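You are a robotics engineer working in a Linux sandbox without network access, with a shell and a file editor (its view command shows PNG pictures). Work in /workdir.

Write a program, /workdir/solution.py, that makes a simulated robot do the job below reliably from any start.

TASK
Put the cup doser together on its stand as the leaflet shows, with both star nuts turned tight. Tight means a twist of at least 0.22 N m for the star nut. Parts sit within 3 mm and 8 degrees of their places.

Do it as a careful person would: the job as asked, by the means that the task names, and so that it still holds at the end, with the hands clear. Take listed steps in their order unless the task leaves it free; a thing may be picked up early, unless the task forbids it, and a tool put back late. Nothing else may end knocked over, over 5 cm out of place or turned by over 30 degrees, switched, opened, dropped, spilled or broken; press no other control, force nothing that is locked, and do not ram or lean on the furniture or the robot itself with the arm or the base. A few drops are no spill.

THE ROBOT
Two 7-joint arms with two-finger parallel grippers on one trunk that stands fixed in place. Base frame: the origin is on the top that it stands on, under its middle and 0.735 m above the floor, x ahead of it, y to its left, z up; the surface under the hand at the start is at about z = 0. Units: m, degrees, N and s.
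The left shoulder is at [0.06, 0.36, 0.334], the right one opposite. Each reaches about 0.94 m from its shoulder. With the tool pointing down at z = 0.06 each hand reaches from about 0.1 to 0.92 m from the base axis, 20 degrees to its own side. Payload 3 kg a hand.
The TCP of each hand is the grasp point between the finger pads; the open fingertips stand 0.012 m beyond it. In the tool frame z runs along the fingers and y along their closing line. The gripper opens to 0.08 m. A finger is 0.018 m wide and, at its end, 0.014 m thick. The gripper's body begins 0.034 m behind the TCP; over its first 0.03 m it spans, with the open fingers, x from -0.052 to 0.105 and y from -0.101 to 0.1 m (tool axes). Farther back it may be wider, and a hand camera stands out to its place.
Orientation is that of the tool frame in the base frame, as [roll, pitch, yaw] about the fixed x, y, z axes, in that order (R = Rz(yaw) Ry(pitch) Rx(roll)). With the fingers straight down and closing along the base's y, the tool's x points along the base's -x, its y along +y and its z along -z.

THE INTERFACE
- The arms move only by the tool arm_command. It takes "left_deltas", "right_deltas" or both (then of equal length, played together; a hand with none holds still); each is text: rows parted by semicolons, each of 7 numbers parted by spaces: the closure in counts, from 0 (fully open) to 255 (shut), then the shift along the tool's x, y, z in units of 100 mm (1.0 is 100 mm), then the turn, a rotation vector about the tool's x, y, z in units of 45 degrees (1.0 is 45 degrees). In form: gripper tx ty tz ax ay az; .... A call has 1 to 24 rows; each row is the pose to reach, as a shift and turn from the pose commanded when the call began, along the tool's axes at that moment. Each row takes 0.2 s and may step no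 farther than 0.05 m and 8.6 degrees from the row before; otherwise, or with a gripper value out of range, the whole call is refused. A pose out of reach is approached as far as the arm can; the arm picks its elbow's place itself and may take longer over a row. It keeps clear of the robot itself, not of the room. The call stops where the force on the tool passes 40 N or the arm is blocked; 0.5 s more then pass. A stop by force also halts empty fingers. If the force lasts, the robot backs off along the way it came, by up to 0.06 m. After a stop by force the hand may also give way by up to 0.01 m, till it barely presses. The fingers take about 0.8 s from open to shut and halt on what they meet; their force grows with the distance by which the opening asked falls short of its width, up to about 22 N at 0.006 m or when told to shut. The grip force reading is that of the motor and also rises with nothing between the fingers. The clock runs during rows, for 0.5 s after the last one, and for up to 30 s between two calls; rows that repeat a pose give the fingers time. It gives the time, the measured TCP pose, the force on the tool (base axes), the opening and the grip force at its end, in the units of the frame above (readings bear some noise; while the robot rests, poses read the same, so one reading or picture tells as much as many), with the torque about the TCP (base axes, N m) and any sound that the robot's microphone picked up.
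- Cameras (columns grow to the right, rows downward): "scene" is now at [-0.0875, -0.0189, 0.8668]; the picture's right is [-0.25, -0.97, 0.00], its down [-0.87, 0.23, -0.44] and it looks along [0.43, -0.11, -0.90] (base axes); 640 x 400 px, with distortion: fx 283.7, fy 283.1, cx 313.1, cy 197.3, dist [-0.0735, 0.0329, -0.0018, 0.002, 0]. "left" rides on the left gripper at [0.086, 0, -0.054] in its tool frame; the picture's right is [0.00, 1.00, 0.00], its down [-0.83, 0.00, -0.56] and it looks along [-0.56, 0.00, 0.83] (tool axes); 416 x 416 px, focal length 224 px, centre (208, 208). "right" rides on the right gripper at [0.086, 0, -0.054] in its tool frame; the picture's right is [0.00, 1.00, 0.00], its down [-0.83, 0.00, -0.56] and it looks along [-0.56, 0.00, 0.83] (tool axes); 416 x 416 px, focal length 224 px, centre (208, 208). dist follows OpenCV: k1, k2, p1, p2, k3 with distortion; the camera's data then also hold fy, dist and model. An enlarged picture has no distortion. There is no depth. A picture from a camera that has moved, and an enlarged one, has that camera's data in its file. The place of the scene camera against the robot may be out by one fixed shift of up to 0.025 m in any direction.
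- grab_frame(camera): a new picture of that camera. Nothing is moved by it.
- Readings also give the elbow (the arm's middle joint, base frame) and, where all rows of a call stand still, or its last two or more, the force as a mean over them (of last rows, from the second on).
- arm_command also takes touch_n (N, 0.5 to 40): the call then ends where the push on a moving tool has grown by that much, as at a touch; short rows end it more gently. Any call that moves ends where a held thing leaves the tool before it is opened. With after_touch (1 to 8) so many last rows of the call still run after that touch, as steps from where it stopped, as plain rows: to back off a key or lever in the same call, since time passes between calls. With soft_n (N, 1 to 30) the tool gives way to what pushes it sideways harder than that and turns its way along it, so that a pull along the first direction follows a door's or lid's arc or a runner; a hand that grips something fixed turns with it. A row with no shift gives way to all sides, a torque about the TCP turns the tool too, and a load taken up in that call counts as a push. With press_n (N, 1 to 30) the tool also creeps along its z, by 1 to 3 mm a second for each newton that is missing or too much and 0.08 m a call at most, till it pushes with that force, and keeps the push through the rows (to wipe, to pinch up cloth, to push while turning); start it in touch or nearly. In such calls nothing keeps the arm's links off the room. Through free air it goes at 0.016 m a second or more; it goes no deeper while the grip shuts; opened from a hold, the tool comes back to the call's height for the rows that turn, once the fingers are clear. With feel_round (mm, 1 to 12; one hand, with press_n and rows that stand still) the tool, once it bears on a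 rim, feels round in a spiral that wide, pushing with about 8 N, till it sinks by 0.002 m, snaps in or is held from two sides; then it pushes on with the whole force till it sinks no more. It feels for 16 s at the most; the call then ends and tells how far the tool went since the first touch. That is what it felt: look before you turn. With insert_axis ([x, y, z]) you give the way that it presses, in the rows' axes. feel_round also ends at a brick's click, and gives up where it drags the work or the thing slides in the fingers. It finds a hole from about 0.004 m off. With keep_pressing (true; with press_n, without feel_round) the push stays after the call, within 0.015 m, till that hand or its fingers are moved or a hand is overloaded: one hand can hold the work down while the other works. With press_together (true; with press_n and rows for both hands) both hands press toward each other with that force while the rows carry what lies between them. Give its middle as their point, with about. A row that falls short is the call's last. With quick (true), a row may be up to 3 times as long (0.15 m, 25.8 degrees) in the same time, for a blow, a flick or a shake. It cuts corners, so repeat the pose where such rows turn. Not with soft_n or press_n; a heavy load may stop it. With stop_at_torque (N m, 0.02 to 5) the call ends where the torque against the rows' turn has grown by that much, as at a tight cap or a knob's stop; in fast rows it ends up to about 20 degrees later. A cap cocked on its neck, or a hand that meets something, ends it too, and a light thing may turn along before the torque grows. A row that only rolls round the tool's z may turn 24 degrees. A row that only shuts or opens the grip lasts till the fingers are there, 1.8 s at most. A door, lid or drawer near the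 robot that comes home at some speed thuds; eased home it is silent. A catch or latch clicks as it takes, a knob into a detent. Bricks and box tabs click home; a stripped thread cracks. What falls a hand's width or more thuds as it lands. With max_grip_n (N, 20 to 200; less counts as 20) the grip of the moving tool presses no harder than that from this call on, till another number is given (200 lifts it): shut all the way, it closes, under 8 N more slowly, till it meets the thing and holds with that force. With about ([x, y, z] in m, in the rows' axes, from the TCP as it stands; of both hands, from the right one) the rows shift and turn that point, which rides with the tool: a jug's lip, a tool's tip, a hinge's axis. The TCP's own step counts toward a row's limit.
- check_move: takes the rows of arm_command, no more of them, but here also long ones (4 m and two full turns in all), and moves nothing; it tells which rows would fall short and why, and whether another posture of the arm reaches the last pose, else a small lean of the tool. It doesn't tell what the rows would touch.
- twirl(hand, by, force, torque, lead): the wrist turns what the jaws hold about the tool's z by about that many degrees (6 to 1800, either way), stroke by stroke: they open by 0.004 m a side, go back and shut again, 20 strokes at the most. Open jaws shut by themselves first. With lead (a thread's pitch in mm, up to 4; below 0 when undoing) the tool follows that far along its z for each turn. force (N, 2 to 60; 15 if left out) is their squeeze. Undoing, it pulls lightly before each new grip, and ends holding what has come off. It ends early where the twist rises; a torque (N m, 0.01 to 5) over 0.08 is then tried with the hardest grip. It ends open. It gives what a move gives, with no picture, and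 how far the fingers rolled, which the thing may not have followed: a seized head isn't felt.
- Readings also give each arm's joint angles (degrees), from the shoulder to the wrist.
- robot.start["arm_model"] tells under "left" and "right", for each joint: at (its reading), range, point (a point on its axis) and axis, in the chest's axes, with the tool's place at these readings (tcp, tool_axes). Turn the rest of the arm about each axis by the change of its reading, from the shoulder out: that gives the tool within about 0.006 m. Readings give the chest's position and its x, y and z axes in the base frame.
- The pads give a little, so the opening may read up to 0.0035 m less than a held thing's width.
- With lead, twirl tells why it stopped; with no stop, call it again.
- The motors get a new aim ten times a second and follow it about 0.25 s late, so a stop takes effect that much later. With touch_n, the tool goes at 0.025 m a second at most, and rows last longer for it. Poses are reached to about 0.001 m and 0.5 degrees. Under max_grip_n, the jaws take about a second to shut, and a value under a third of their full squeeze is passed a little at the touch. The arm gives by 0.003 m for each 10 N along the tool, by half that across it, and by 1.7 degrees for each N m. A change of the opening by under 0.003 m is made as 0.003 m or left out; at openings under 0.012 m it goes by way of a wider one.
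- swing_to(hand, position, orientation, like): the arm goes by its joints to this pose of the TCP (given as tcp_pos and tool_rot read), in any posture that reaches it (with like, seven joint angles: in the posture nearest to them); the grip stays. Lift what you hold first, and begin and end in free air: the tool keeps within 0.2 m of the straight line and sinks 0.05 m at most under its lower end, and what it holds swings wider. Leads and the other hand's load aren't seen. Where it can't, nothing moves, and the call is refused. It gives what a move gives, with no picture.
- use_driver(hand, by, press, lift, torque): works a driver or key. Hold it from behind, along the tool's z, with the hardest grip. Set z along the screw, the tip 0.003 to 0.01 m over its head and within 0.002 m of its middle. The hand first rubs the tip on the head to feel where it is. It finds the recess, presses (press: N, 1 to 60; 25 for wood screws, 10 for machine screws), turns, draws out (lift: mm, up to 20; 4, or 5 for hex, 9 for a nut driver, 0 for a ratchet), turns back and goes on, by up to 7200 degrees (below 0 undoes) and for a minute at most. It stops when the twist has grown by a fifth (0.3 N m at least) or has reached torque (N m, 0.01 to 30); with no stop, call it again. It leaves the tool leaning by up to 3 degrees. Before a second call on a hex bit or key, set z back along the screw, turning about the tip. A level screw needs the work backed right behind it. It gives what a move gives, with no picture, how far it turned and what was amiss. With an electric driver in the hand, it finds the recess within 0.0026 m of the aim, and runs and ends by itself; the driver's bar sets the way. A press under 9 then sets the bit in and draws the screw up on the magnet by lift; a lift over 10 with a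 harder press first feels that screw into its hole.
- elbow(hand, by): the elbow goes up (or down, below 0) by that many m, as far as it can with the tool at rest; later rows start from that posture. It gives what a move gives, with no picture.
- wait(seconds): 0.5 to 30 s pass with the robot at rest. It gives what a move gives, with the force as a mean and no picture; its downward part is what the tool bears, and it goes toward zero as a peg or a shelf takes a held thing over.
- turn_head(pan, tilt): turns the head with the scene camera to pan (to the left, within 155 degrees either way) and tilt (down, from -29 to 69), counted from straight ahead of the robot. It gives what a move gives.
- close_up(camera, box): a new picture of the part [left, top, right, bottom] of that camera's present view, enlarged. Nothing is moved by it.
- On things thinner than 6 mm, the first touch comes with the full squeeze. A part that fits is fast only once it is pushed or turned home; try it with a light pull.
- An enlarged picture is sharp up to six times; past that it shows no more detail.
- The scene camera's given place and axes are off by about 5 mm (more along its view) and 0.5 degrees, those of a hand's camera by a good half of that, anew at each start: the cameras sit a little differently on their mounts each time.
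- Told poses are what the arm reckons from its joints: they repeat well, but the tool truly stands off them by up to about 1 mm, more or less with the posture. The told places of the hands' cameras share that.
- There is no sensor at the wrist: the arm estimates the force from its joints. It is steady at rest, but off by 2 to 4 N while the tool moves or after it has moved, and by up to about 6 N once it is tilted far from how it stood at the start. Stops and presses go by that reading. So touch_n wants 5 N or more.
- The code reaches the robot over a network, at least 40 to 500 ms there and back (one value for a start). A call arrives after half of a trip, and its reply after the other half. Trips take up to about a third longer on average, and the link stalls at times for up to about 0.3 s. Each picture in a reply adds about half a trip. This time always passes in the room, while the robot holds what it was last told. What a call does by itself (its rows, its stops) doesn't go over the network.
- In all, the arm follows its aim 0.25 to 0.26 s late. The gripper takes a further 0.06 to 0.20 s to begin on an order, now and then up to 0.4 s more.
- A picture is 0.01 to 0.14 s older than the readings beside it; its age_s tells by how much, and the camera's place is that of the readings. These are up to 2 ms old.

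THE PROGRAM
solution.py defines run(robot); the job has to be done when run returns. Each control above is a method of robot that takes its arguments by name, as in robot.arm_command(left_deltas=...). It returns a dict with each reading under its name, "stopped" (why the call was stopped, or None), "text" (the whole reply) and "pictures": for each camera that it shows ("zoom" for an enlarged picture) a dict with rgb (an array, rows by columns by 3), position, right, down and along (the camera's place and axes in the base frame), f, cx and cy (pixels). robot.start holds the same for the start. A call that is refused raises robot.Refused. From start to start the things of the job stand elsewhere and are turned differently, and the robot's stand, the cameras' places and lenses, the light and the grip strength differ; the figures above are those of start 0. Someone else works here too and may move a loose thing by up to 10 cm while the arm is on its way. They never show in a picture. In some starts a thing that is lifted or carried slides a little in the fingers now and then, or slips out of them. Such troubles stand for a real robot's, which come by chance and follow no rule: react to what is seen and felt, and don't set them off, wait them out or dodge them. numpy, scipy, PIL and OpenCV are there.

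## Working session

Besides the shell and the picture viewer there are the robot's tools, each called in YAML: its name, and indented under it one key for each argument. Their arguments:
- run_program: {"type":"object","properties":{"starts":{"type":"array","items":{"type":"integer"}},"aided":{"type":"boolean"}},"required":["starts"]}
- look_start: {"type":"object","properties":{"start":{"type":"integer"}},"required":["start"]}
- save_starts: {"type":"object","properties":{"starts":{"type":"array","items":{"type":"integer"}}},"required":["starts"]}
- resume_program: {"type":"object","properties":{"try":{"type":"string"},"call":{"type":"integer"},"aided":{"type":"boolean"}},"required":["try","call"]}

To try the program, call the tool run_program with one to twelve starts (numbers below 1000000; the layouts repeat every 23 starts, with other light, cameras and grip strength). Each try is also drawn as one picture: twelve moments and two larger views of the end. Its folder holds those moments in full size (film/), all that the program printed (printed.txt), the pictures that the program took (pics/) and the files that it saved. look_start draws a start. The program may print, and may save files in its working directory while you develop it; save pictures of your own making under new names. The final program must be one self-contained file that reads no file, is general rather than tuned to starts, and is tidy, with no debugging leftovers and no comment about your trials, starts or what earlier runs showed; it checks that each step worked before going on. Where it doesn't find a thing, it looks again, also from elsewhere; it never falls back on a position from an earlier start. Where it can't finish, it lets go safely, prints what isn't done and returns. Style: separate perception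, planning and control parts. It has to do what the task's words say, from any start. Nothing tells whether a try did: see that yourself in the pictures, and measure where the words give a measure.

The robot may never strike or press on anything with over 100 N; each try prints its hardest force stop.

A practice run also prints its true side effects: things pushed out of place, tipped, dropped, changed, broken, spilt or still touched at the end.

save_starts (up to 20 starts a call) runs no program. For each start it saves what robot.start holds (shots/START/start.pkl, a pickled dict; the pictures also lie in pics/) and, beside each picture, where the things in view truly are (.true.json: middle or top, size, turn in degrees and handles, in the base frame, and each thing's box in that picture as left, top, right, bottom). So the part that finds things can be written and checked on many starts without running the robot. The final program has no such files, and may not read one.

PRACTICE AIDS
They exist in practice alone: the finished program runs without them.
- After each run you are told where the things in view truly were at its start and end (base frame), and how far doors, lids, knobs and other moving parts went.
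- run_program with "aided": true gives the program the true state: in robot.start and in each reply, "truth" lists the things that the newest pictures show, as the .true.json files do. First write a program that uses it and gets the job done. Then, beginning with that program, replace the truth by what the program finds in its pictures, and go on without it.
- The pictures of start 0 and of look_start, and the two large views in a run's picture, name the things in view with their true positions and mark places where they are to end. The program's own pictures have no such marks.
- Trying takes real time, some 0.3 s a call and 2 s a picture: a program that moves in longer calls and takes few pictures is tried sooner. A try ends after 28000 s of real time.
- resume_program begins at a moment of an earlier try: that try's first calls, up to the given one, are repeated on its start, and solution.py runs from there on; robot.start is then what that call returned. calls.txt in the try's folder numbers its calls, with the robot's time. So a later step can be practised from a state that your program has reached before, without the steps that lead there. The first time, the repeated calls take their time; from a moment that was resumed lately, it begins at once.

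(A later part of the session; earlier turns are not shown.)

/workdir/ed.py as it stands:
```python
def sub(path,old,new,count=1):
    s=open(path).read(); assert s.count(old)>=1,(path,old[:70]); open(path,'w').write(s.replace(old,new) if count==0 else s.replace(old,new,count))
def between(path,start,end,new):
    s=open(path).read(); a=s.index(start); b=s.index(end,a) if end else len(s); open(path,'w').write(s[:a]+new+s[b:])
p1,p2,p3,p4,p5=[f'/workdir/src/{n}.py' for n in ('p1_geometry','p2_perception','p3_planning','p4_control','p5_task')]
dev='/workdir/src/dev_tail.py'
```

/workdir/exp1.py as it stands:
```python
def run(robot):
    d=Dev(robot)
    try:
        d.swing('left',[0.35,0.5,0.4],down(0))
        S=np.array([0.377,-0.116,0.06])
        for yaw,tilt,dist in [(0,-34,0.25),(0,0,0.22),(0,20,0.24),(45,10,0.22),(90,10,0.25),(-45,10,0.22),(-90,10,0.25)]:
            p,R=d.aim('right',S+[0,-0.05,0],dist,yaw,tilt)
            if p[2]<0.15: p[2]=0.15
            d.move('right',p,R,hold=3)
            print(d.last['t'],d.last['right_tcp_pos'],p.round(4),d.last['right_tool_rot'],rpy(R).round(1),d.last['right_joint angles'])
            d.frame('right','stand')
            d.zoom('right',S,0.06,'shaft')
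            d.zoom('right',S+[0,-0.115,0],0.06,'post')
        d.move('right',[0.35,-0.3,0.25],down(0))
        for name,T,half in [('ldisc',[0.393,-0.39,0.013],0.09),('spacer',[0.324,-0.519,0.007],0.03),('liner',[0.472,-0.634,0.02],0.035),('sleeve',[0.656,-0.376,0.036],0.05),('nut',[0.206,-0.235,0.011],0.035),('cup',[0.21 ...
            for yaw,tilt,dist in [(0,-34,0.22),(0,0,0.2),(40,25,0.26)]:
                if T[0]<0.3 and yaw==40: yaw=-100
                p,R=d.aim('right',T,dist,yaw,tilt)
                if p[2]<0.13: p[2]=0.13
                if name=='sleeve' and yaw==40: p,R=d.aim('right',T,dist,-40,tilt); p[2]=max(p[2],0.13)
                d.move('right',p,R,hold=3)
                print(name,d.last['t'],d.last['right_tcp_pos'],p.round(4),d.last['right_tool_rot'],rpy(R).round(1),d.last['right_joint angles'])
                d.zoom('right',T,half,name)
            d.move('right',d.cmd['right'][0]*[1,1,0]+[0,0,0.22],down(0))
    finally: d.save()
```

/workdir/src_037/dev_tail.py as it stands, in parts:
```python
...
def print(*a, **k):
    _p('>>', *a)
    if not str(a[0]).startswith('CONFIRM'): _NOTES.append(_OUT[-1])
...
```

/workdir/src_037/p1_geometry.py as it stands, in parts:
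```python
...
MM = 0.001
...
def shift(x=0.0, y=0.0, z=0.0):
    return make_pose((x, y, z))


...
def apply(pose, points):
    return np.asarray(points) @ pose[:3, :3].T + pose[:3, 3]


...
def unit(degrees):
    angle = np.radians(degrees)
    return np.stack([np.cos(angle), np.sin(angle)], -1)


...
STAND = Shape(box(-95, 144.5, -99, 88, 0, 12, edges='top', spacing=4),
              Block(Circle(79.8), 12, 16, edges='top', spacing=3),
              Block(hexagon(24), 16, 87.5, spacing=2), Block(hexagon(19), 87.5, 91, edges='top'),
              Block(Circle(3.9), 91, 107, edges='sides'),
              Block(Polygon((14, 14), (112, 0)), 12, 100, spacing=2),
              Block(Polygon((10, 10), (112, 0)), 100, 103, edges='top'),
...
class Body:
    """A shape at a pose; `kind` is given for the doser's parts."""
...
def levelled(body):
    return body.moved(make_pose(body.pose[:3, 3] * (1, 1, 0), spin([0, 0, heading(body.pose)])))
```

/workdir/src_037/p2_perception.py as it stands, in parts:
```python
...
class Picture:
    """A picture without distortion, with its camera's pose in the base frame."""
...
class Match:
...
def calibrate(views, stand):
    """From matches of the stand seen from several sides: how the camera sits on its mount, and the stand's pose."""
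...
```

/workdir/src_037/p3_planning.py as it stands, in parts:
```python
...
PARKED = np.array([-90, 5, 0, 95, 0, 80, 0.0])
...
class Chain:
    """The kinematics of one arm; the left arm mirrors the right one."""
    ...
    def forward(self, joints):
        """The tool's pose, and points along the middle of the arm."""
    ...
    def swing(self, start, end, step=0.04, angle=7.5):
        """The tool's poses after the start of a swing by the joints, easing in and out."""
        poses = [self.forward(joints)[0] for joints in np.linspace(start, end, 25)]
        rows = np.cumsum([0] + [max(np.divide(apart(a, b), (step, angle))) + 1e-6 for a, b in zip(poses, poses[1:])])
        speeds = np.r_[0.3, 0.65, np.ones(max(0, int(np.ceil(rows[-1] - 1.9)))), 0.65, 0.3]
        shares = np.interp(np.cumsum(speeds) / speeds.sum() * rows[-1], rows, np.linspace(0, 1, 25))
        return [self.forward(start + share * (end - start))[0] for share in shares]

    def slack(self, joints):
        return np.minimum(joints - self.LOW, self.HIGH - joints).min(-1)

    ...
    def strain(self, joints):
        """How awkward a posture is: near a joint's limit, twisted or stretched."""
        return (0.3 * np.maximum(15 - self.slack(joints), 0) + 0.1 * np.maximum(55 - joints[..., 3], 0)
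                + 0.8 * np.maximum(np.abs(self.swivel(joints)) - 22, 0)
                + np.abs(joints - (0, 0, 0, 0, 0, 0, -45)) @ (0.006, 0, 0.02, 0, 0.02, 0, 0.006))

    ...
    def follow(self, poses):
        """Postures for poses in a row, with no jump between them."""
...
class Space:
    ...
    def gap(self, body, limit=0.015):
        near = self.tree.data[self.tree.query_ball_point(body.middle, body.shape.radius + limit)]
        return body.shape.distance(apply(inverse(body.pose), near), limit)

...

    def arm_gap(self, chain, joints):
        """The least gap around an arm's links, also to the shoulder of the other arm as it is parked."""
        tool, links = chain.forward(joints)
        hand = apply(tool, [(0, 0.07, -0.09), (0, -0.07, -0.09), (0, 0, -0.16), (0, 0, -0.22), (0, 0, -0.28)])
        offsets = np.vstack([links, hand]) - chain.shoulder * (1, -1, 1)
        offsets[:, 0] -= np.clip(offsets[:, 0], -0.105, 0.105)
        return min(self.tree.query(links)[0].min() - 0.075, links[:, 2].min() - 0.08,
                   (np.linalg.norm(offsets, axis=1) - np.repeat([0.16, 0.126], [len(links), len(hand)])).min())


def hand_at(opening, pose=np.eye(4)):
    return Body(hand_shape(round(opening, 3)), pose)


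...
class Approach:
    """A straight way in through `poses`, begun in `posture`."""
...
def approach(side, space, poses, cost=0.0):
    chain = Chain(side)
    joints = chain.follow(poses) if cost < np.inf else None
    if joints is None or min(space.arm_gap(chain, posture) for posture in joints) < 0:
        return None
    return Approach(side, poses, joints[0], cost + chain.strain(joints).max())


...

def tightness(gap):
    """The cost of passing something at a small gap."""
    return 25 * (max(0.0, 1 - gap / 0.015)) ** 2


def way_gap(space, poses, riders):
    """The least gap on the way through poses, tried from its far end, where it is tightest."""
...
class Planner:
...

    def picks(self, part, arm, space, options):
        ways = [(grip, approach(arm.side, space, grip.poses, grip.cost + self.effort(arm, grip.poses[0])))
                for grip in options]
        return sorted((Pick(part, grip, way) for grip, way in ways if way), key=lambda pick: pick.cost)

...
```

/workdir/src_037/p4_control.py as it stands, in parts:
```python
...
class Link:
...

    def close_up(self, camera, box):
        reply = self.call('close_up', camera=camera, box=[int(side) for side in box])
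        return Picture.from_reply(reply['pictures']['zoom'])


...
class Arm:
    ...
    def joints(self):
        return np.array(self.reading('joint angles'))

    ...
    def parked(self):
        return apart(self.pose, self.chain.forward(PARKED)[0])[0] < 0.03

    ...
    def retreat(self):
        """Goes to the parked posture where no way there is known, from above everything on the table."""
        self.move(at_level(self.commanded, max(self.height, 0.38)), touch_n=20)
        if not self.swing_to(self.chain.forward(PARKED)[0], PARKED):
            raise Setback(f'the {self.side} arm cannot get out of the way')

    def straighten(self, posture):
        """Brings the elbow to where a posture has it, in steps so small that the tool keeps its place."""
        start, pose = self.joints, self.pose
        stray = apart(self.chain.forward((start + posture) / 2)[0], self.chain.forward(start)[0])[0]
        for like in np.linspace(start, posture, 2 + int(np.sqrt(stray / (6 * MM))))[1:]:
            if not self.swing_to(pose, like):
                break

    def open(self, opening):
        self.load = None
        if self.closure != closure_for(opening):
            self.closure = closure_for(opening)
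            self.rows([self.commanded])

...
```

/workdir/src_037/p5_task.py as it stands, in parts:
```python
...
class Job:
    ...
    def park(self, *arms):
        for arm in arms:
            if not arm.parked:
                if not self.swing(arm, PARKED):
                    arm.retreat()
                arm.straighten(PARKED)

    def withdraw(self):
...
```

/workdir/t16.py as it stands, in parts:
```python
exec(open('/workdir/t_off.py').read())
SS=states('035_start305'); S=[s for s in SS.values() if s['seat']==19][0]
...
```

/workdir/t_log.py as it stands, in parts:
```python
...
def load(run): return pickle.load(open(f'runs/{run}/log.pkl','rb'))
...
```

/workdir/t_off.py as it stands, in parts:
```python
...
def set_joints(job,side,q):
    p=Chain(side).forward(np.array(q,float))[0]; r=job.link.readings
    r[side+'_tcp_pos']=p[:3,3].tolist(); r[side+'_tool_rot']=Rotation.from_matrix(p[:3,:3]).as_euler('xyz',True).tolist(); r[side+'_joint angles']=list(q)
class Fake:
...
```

```bash
cd /workdir && cat > t17.py <<'E'
exec(open('/workdir/t_off.py').read())
rows=[]
for f in sorted(glob.glob('runs/0[23]*/log.pkl')):
    try: L=pickle.load(open(f,'rb'))
    except Exception: continue
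    if not isinstance(L,dict): continue
    best={}
    for i,(c,a,r) in enumerate(L['calls']):
        if 'right_tcp_pos' not in r or c=='close_up': continue
        for s,o_ in (('left','right'),('right','left')):
            ch=Chain(s); q=np.array(r[s+'_joint angles']); tool,links=ch.forward(q)
            hand = apply(tool, [(0, 0.07, -0.09), (0, -0.07, -0.09), (0, 0, -0.16), (0, 0, -0.22), (0, 0, -0.28)])
            o = np.vstack([links, hand]) - ch.shoulder * (1, -1, 1); o[:, 0] -= np.clip(o[:, 0], -0.105, 0.105)
            g=np.linalg.norm(o, axis=1) - np.repeat([0.16, 0.126], [len(links), len(hand)])
            bad='other arm' in r['text']
            if g.min()<0.045 or bad:
                key=(s,bad,i//25)
                if key not in best or g.min()<best[key][0]: best[key]=(g.min(),f'{f[5:-8]} {i} {s} {"BAD" if bad else "ok "} links {g[:7].min():.3f} hand {g[7:].min():.3f} tcp {np.array(r[s+"_tcp_pos"])} oq1 {r[o_+"_joint angles"][0]:.0f} {c}')
    for k,v in best.items():
        if v[0]<0.2: print(v[1])
E
python3 t17.py | head -60
```

```text
020_start2 90 right ok  links 0.016 hand 0.038 tcp [0.308 0.372 0.112] oq1 -87 arm_command
020_start2 235 right ok  links 0.066 hand 0.017 tcp [0.216 0.226 0.115] oq1 -86 arm_command
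020_start2 290 right ok  links 0.061 hand 0.038 tcp [0.276 0.311 0.038] oq1 -86 arm_command
020_start7 472 right ok  links 0.036 hand 0.069 tcp [0.377 0.368 0.115] oq1 -82 arm_command
020_start7 479 right ok  links 0.033 hand 0.068 tcp [0.376 0.368 0.115] oq1 -82 arm_command
020_start7 672 right ok  links 0.040 hand 0.044 tcp [0.33  0.29  0.115] oq1 -86 swing_to
020_start7 679 right ok  links 0.040 hand 0.044 tcp [0.33  0.29  0.115] oq1 -86 arm_command
020_start7 777 left ok  links 0.029 hand 0.042 tcp [ 0.322 -0.306  0.115] oq1 -78 arm_command
020_start9 582 left ok  links 0.068 hand 0.020 tcp [ 0.21  -0.221  0.115] oq1 -86 arm_command
021_start0 609 left ok  links 0.020 hand 0.026 tcp [ 0.255 -0.335  0.115] oq1 -84 arm_command
021_start0 632 left ok  links 0.083 hand 0.020 tcp [ 0.21  -0.221  0.044] oq1 -84 arm_command
021_start3 106 right ok  links 0.085 hand 0.024 tcp [0.213 0.23  0.143] oq1 -81 arm_command
021_start3 365 left ok  links 0.147 hand 0.025 tcp [ 0.131 -0.153  0.21 ] oq1 -81 arm_command
021_start3 379 right ok  links 0.148 hand 0.025 tcp [0.133 0.152 0.211] oq1 -86 arm_command
021_start3 670 left ok  links 0.146 hand 0.024 tcp [ 0.131 -0.153  0.21 ] oq1 -83 arm_command
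021_start3 685 right ok  links 0.147 hand 0.024 tcp [0.132 0.153 0.212] oq1 -87 arm_command
022_start3 59 left ok  links 0.068 hand 0.023 tcp [ 0.323 -0.339  0.179] oq1 -86 arm_command
022_start3 108 right ok  links 0.099 hand 0.030 tcp [0.212 0.215 0.143] oq1 -85 arm_command
022_start7 62 left ok  links 0.035 hand 0.015 tcp [ 0.331 -0.372  0.221] oq1 -78 arm_command
022_start7 132 left ok  links 0.029 hand 0.017 tcp [ 0.331 -0.373  0.211] oq1 -78 arm_command
022_start7 187 right ok  links 0.033 hand 0.067 tcp [0.376 0.369 0.115] oq1 -87 arm_command
022_start7 382 right ok  links 0.018 hand 0.055 tcp [0.248 0.396 0.109] oq1 -81 arm_command
022_start7 441 right ok  links 0.033 hand 0.008 tcp [0.243 0.225 0.15 ] oq1 -80 arm_command
022_start7 461 right ok  links 0.076 hand 0.009 tcp [0.214 0.235 0.039] oq1 -80 arm_command
022_start7 543 left ok  links 0.028 hand 0.040 tcp [ 0.322 -0.305  0.115] oq1 -85 arm_command
022_start7 550 left ok  links 0.030 hand 0.043 tcp [ 0.323 -0.304  0.115] oq1 -85 arm_command
022_start7 699 left ok  links 0.050 hand 0.018 tcp [ 0.225 -0.246  0.115] oq1 -86 arm_command
022_start7 700 left ok  links 0.043 hand 0.019 tcp [ 0.225 -0.246  0.115] oq1 -86 swing_to
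023_start1 126 left ok  links 0.037 hand 0.006 tcp [ 0.247 -0.254  0.115] oq1 -86 arm_command
023_start1 336 right ok  links 0.109 hand 0.036 tcp [0.157 0.183 0.185] oq1 -85 arm_command
023_start1 415 left ok  links 0.046 hand 0.034 tcp [ 0.34  -0.294  0.173] oq1 -85 arm_command
023_start1 720 left ok  links 0.017 hand 0.059 tcp [ 0.245 -0.403  0.049] oq1 -85 arm_command
023_start1 746 left ok  links 0.028 hand 0.042 tcp [ 0.33  -0.331  0.115] oq1 -85 arm_command
023_start2 89 right ok  links 0.017 hand 0.030 tcp [0.306 0.372 0.115] oq1 -85 arm_command
023_start2 102 right ok  links 0.018 hand 0.064 tcp [0.316 0.385 0.114] oq1 -85 arm_command
023_start2 142 right ok  links 0.011 hand 0.025 tcp [0.317 0.364 0.115] oq1 -85 arm_command
023_start2 363 right ok  links 0.069 hand 0.019 tcp [0.215 0.224 0.115] oq1 -86 arm_command
023_start2 387 right ok  links 0.018 hand 0.036 tcp [0.289 0.316 0.115] oq1 -86 arm_command
023_start2 417 right ok  links 0.015 hand 0.030 tcp [0.286 0.317 0.114] oq1 -86 arm_command
023_start2 686 left ok  links 0.082 hand 0.028 tcp [ 0.233 -0.22   0.044] oq1 -85 arm_command
023_start2 721 left ok  links 0.015 hand 0.032 tcp [ 0.23  -0.383  0.068] oq1 -85 arm_command
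023_start2 746 left ok  links 0.015 hand 0.010 tcp [ 0.297 -0.332  0.115] oq1 -85 arm_command
023_start2 751 left ok  links 0.033 hand 0.009 tcp [ 0.297 -0.332  0.044] oq1 -85 arm_command
023_start3 58 left ok  links 0.058 hand 0.022 tcp [ 0.321 -0.34   0.179] oq1 -79 swing_to
023_start3 107 right ok  links 0.102 hand 0.034 tcp [0.215 0.214 0.142] oq1 -84 arm_command
023_start3 183 left ok  links 0.132 hand 0.030 tcp [ 0.151 -0.175  0.234] oq1 -86 swing_to
023_start3 397 left ok  links 0.060 hand 0.022 tcp [ 0.323 -0.339  0.179] oq1 -84 arm_command
023_start3 416 left ok  links 0.146 hand 0.024 tcp [ 0.131 -0.153  0.211] oq1 -84 arm_command
023_start3 430 right ok  links 0.145 hand 0.024 tcp [0.132 0.153 0.211] oq1 -86 arm_command
023_start3 514 right ok  links 0.016 hand 0.038 tcp [0.332 0.394 0.114] oq1 -85 arm_command
023_start3 528 right ok  links 0.061 hand 0.030 tcp [0.329 0.246 0.045] oq1 -85 arm_command
023_start3 651 left ok  links 0.068 hand 0.023 tcp [ 0.324 -0.339  0.179] oq1 -83 arm_command
023_start3 675 left ok  links 0.156 hand 0.021 tcp [ 0.131 -0.153  0.24 ] oq1 -83 arm_command
023_start3 688 right ok  links 0.145 hand 0.024 tcp [0.132 0.153 0.211] oq1 -86 swing_to
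023_start3 785 left ok  links 0.069 hand 0.022 tcp [ 0.323 -0.339  0.179] oq1 -86 arm_command
023_start3 809 left ok  links 0.155 hand 0.020 tcp [ 0.13  -0.153  0.241] oq1 -86 arm_command
023_start3 822 right ok  links 0.145 hand 0.023 tcp [0.13  0.154 0.211] oq1 -87 swing_to
023_start4 49 left ok  links 0.035 hand 0.005 tcp [ 0.323 -0.395  0.179] oq1 -82 arm_command
023_start4 52 left ok  links 0.035 hand 0.004 tcp [ 0.323 -0.395  0.179] oq1 -82 arm_command
023_start4 293 right ok  links 0.037 hand -0.001 tcp [0.242 0.26  0.115] oq1 -81 arm_commandTraceback (most recent call last):
  File "/workdir/t17.py", line 20, in <module>
    if v[0]<0.2: print(v[1])
                 ~~~~~^^^^^^
BrokenPipeError: [Errno 32] Broken pipe
```

```bash
cd /workdir && python3 t17.py > a.txt; grep BAD a.txt | head -20; echo; grep -c ok a.txt; grep "^03.* ok" a.txt | awk '$6<0.03' | head -40; grep -c "^03" a.txt
```

```text
027_start18 692 left BAD links 0.015 hand 0.038 tcp [ 0.277 -0.372  0.115] oq1 -83 arm_command
030_start251 283 right BAD links 0.012 hand 0.054 tcp [0.28  0.393 0.117] oq1 -85 arm_command
037_start329 387 right BAD links 0.011 hand 0.023 tcp [0.216 0.409 0.118] oq1 -81 arm_command
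037_start329 401 right BAD links 0.011 hand 0.023 tcp [0.216 0.409 0.118] oq1 -81 arm_command

556
030_start230 1273 left ok  links 0.021 hand 0.025 tcp [ 0.254 -0.331  0.116] oq1 -83 arm_command
030_start230 1279 left ok  links 0.019 hand 0.023 tcp [ 0.24  -0.346  0.044] oq1 -83 arm_command
030_start231 697 left ok  links 0.023 hand 0.059 tcp [ 0.27  -0.394  0.11 ] oq1 -79 arm_command
030_start231 700 left ok  links 0.020 hand 0.059 tcp [ 0.244 -0.403  0.049] oq1 -79 arm_command
030_start232 89 right ok  links 0.014 hand 0.029 tcp [0.305 0.373 0.112] oq1 -87 arm_command
030_start232 100 right ok  links 0.017 hand 0.064 tcp [0.317 0.385 0.114] oq1 -87 arm_command
030_start232 449 right ok  links 0.027 hand 0.043 tcp [0.294 0.311 0.122] oq1 -78 arm_command
030_start232 450 right ok  links 0.024 hand 0.036 tcp [0.287 0.316 0.114] oq1 -78 arm_command
030_start232 542 right ok  links 0.025 hand 0.016 tcp [0.327 0.429 0.163] oq1 -78 arm_command
030_start233 80 right ok  links 0.021 hand 0.003 tcp [0.324 0.419 0.179] oq1 -82 arm_command
030_start234 418 right ok  links 0.016 hand 0.040 tcp [0.309 0.409 0.113] oq1 -86 arm_command
030_start234 675 left ok  links 0.022 hand 0.042 tcp [ 0.294 -0.329  0.116] oq1 -83 arm_command
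030_start235 149 left ok  links 0.027 hand 0.018 tcp [ 0.331 -0.374  0.209] oq1 -84 arm_command
030_start235 217 left ok  links -0.003 hand 0.064 tcp [ 0.33  -0.098  0.157] oq1 -84 arm_command
030_start235 269 right ok  links 0.024 hand 0.057 tcp [0.297 0.374 0.111] oq1 -80 arm_command
030_start235 277 right ok  links 0.023 hand 0.055 tcp [0.296 0.374 0.112] oq1 -80 arm_command
030_start235 424 left ok  links 0.028 hand 0.017 tcp [ 0.331 -0.373  0.211] oq1 -79 arm_command
030_start235 625 left ok  links 0.026 hand 0.018 tcp [ 0.332 -0.374  0.211] oq1 -86 arm_command
030_start235 923 left ok  links 0.010 hand 0.007 tcp [ 0.291 -0.315  0.115] oq1 -86 arm_command
030_start235 1157 left ok  links 0.028 hand 0.018 tcp [ 0.332 -0.373  0.211] oq1 -84 arm_command
030_start235 1304 left ok  links 0.027 hand 0.017 tcp [ 0.332 -0.374  0.209] oq1 -81 arm_command
030_start236 368 right ok  links 0.009 hand 0.001 tcp [0.24  0.285 0.115] oq1 -86 arm_command
030_start236 375 right ok  links 0.011 hand 0.003 tcp [0.241 0.284 0.113] oq1 -85 arm_command
030_start236 414 right ok  links 0.026 hand 0.050 tcp [0.22  0.371 0.066] oq1 -85 arm_command
030_start236 471 right ok  links 0.017 hand 0.051 tcp [0.263 0.354 0.11 ] oq1 -85 arm_command
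030_start236 615 left ok  links 0.018 hand 0.030 tcp [ 0.265 -0.367  0.111] oq1 -80 arm_command
030_start237 143 right ok  links 0.028 hand 0.068 tcp [0.376 0.368 0.115] oq1 -87 arm_command
030_start237 342 right ok  links 0.017 hand 0.055 tcp [0.248 0.396 0.108] oq1 -79 arm_command
030_start237 485 left ok  links 0.026 hand 0.040 tcp [ 0.322 -0.303  0.115] oq1 -86 arm_command
030_start238 295 right ok  links 0.016 hand 0.052 tcp [0.306 0.35  0.114] oq1 -85 arm_command
030_start238 620 left ok  links 0.017 hand 0.032 tcp [ 0.284 -0.332  0.116] oq1 -87 arm_command
030_start238 713 left ok  links 0.027 hand 0.041 tcp [ 0.33  -0.331  0.116] oq1 -87 arm_command
030_start240 140 left ok  links 0.022 hand 0.037 tcp [ 0.216 -0.324  0.069] oq1 -82 arm_command
030_start251 281 right ok  links 0.012 hand 0.054 tcp [0.28  0.393 0.116] oq1 -85 arm_command
030_start251 316 right ok  links 0.025 hand 0.079 tcp [0.252 0.423 0.066] oq1 -85 arm_command
030_start251 612 left ok  links 0.016 hand 0.026 tcp [ 0.316 -0.345  0.115] oq1 -86 arm_command
035_start300 701 left ok  links 0.016 hand 0.057 tcp [ 0.267 -0.394  0.109] oq1 -84 arm_command
035_start300 727 left ok  links 0.029 hand 0.042 tcp [ 0.331 -0.331  0.116] oq1 -84 arm_command
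035_start301 108 right ok  links 0.014 hand 0.030 tcp [0.306 0.372 0.113] oq1 -86 arm_command
035_start301 323 right ok  links 0.019 hand 0.036 tcp [0.287 0.315 0.114] oq1 -85 arm_command
254
```

```bash
cd /workdir && python3 - <<'E'
from ed import *
sub(p3,"""    def slack(self, joints):""","""    def shoulder_gap(self, joints):
        \"\"\"The room that is left to the shoulder of the other arm, as that is parked.\"\"\"
        tool, links = self.forward(joints)
        hand = apply(tool, [(0, 0.07, -0.09), (0, -0.07, -0.09), (0, 0, -0.16), (0, 0, -0.22), (0, 0, -0.28)])
        offsets = np.vstack([links, hand]) - self.shoulder * (1, -1, 1)
        offsets[:, 0] -= np.clip(offsets[:, 0], -0.105, 0.105)
        return (np.linalg.norm(offsets, axis=1) - np.repeat([0.172, 0.126], [len(links), len(hand)])).min()

    def slack(self, joints):""")
between(p3,"    def arm_gap(self, chain, joints):","def hand_at(","""    def arm_gap(self, chain, joints):
        \"\"\"The least gap around an arm's links.\"\"\"
        links = chain.forward(joints)[1]
        return min(self.tree.query(links)[0].min() - 0.075, links[:, 2].min() - 0.08, chain.shoulder_gap(joints))


""")
sub(p3,"""    return Approach(side, poses, joints[0], cost + chain.strain(joints).max())
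""","""    crowding = tightness(min(map(chain.shoulder_gap, joints)), room=0.025)
    return Approach(side, poses, joints[0], cost + chain.strain(joints).max() + crowding)
""")
sub(p3,"""def tightness(gap):
    \"\"\"The cost of passing something at a small gap.\"\"\"
    return 25 * (max(0.0, 1 - gap / 0.015)) ** 2
""","""def tightness(gap, room=0.015):
    \"\"\"The cost of passing something at a small gap.\"\"\"
    return 25 * (max(0.0, 1 - gap / room)) ** 2
""")
sub(p3,"""    def picks(self, part, arm, space, options):""","""    def ways_out(self, arm):
        \"\"\"The short, clear ways by which a hand can get away from the robot's trunk; the straightest first.\"\"\"
        space, tool = self.workplace.space(), arm.pose
        goals = [shift(*0.08 * unit(angle), rise) @ tool for angle in (0, 45, -45, 90, -90) for rise in (0.03, 0.08)]
        return [between(tool, goal, 0.02, 7) for goal in goals if way_gap(space, [tool, goal], arm.riders) > 2 * MM]

    def picks(self, part, arm, space, options):""")
sub(p5,"""                if not self.swing(arm, PARKED):
                    arm.retreat()
                arm.straighten(PARKED)
""","""                if not (self.swing(arm, PARKED) or self.back_out(arm) and self.swing(arm, PARKED)):
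                    arm.retreat()
                arm.straighten(PARKED)

    def back_out(self, arm):
        \"\"\"Frees an arm that is hemmed in by the robot itself. Tells whether there was a way.\"\"\"
        way = next(filter(arm.can_follow, self.planner.ways_out(arm)), None)
        return way is not None and arm.follow(way, touch_n=20)
""")
E
cat t_feas3.py | head -30; grep -c . a.txt; ls runs | grep -c "^03[057]"
```

```text
exec(open('t_off.py').read())
x,y=float(sys.argv[2]),float(sys.argv[3]); kind=KN[sys.argv[1]]
part=part_at(kind,shift(x,y)); sp=Space([Body(TRUNK,np.eye(4))]); big=Space([Body(TRUNK,shift(z=-5))])
yaws=range(int(sys.argv[4]),int(sys.argv[5]),10); print('            ',' '.join(f'{a:9d}' for a in yaws))
for tilt in map(int,sys.argv[6].split(',')):
  for aside in (-6,0,6):
    row=[]
    for yaw in yaws:
        g=grip_at(part,big,np.array([0,0,kind.shape.height]),pointing_down(yaw,tilt)@shift(aside*MM),kind.width)
        if not g: row.append('   nogrip'); continue
        gap=min(sp.tool_gap(p,[hand_at(kind.width+.008)],0.03) for p in g.poses); s=''
        for side in ('left','right'):
            a=approach(side,sp,g.poses); s+=f'{min(a.cost,99):3.0f}' if a else '  -'
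        row.append(f'{gap*1000:3.0f}{s}')
    print(f'tilt {tilt:3d} {aside:3d}',' '.join(row))
560
36
```

```bash
cd /workdir && cat > t18.py <<'E'
exec(open('/workdir/t_off.py').read())
def lp(L,i): d=L['pics'][i]; return Picture(cv2.imdecode(d['jpg'],1),d['pose'],d['focal'],d['centre'])
_ls=least_squares; last={}
def least_squares(f,x):
    r=_ls(f,x); last['r']=r; return r
out=[]
for f in sorted(glob.glob('runs/03[057]*/log.pkl')):
    L=pickle.load(open(f,'rb'))
    fs=[r for r in L['fits'] if r['caller']=='calibrate' and r['how']=='fit']
    for k in range(0,len(fs)-2,3):
        views=[Match(lp(L,r['pic']),Body(STAND,r['pose']),r['support'],1) for r in fs[k:k+3]]
        calibrate(views,levelled(views[-1].body)); g=last['r'].fun[:-12]
        out.append((round(float(np.sqrt((g**2).mean())),2),f[5:8]+f[14:-8],L['pics'][fs[k]['pic']]['call'],[round(float(v.support),2) for v in views]))
out.sort(reverse=True)
for o in out[:10]: print(o)
print(np.median([o[0] for o in out]),len(out)); print(sorted((min(o[3]),o[1],o[2]) for o in out)[:8])
E
python3 t18.py
```

```text
(1.08, '037330', 164, [0.47, 0.48, 0.45])
(0.22, '030232', 401, [0.66, 0.64, 0.67])
(0.22, '030231', 109, [0.72, 0.72, 0.79])
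(0.17, '037324', 25, [0.66, 0.6, 0.7])
(0.17, '037313', 28, [0.7, 0.68, 0.75])
(0.17, '037305', 18, [0.66, 0.65, 0.68])
(0.17, '035303', 45, [0.66, 0.62, 0.67])
(0.17, '035302', 19, [0.69, 0.66, 0.67])
(0.17, '030232', 17, [0.69, 0.62, 0.66])
(0.16, '035308', 24, [0.64, 0.53, 0.65])
0.11499999999999999 72
[(0.45, '037330', 164), (0.53, '035308', 24), (0.6, '035309', 25), (0.6, '037324', 25), (0.6, '037328', 44), (0.61, '035306', 51), (0.62, '030232', 17), (0.62, '030233', 47)]
```

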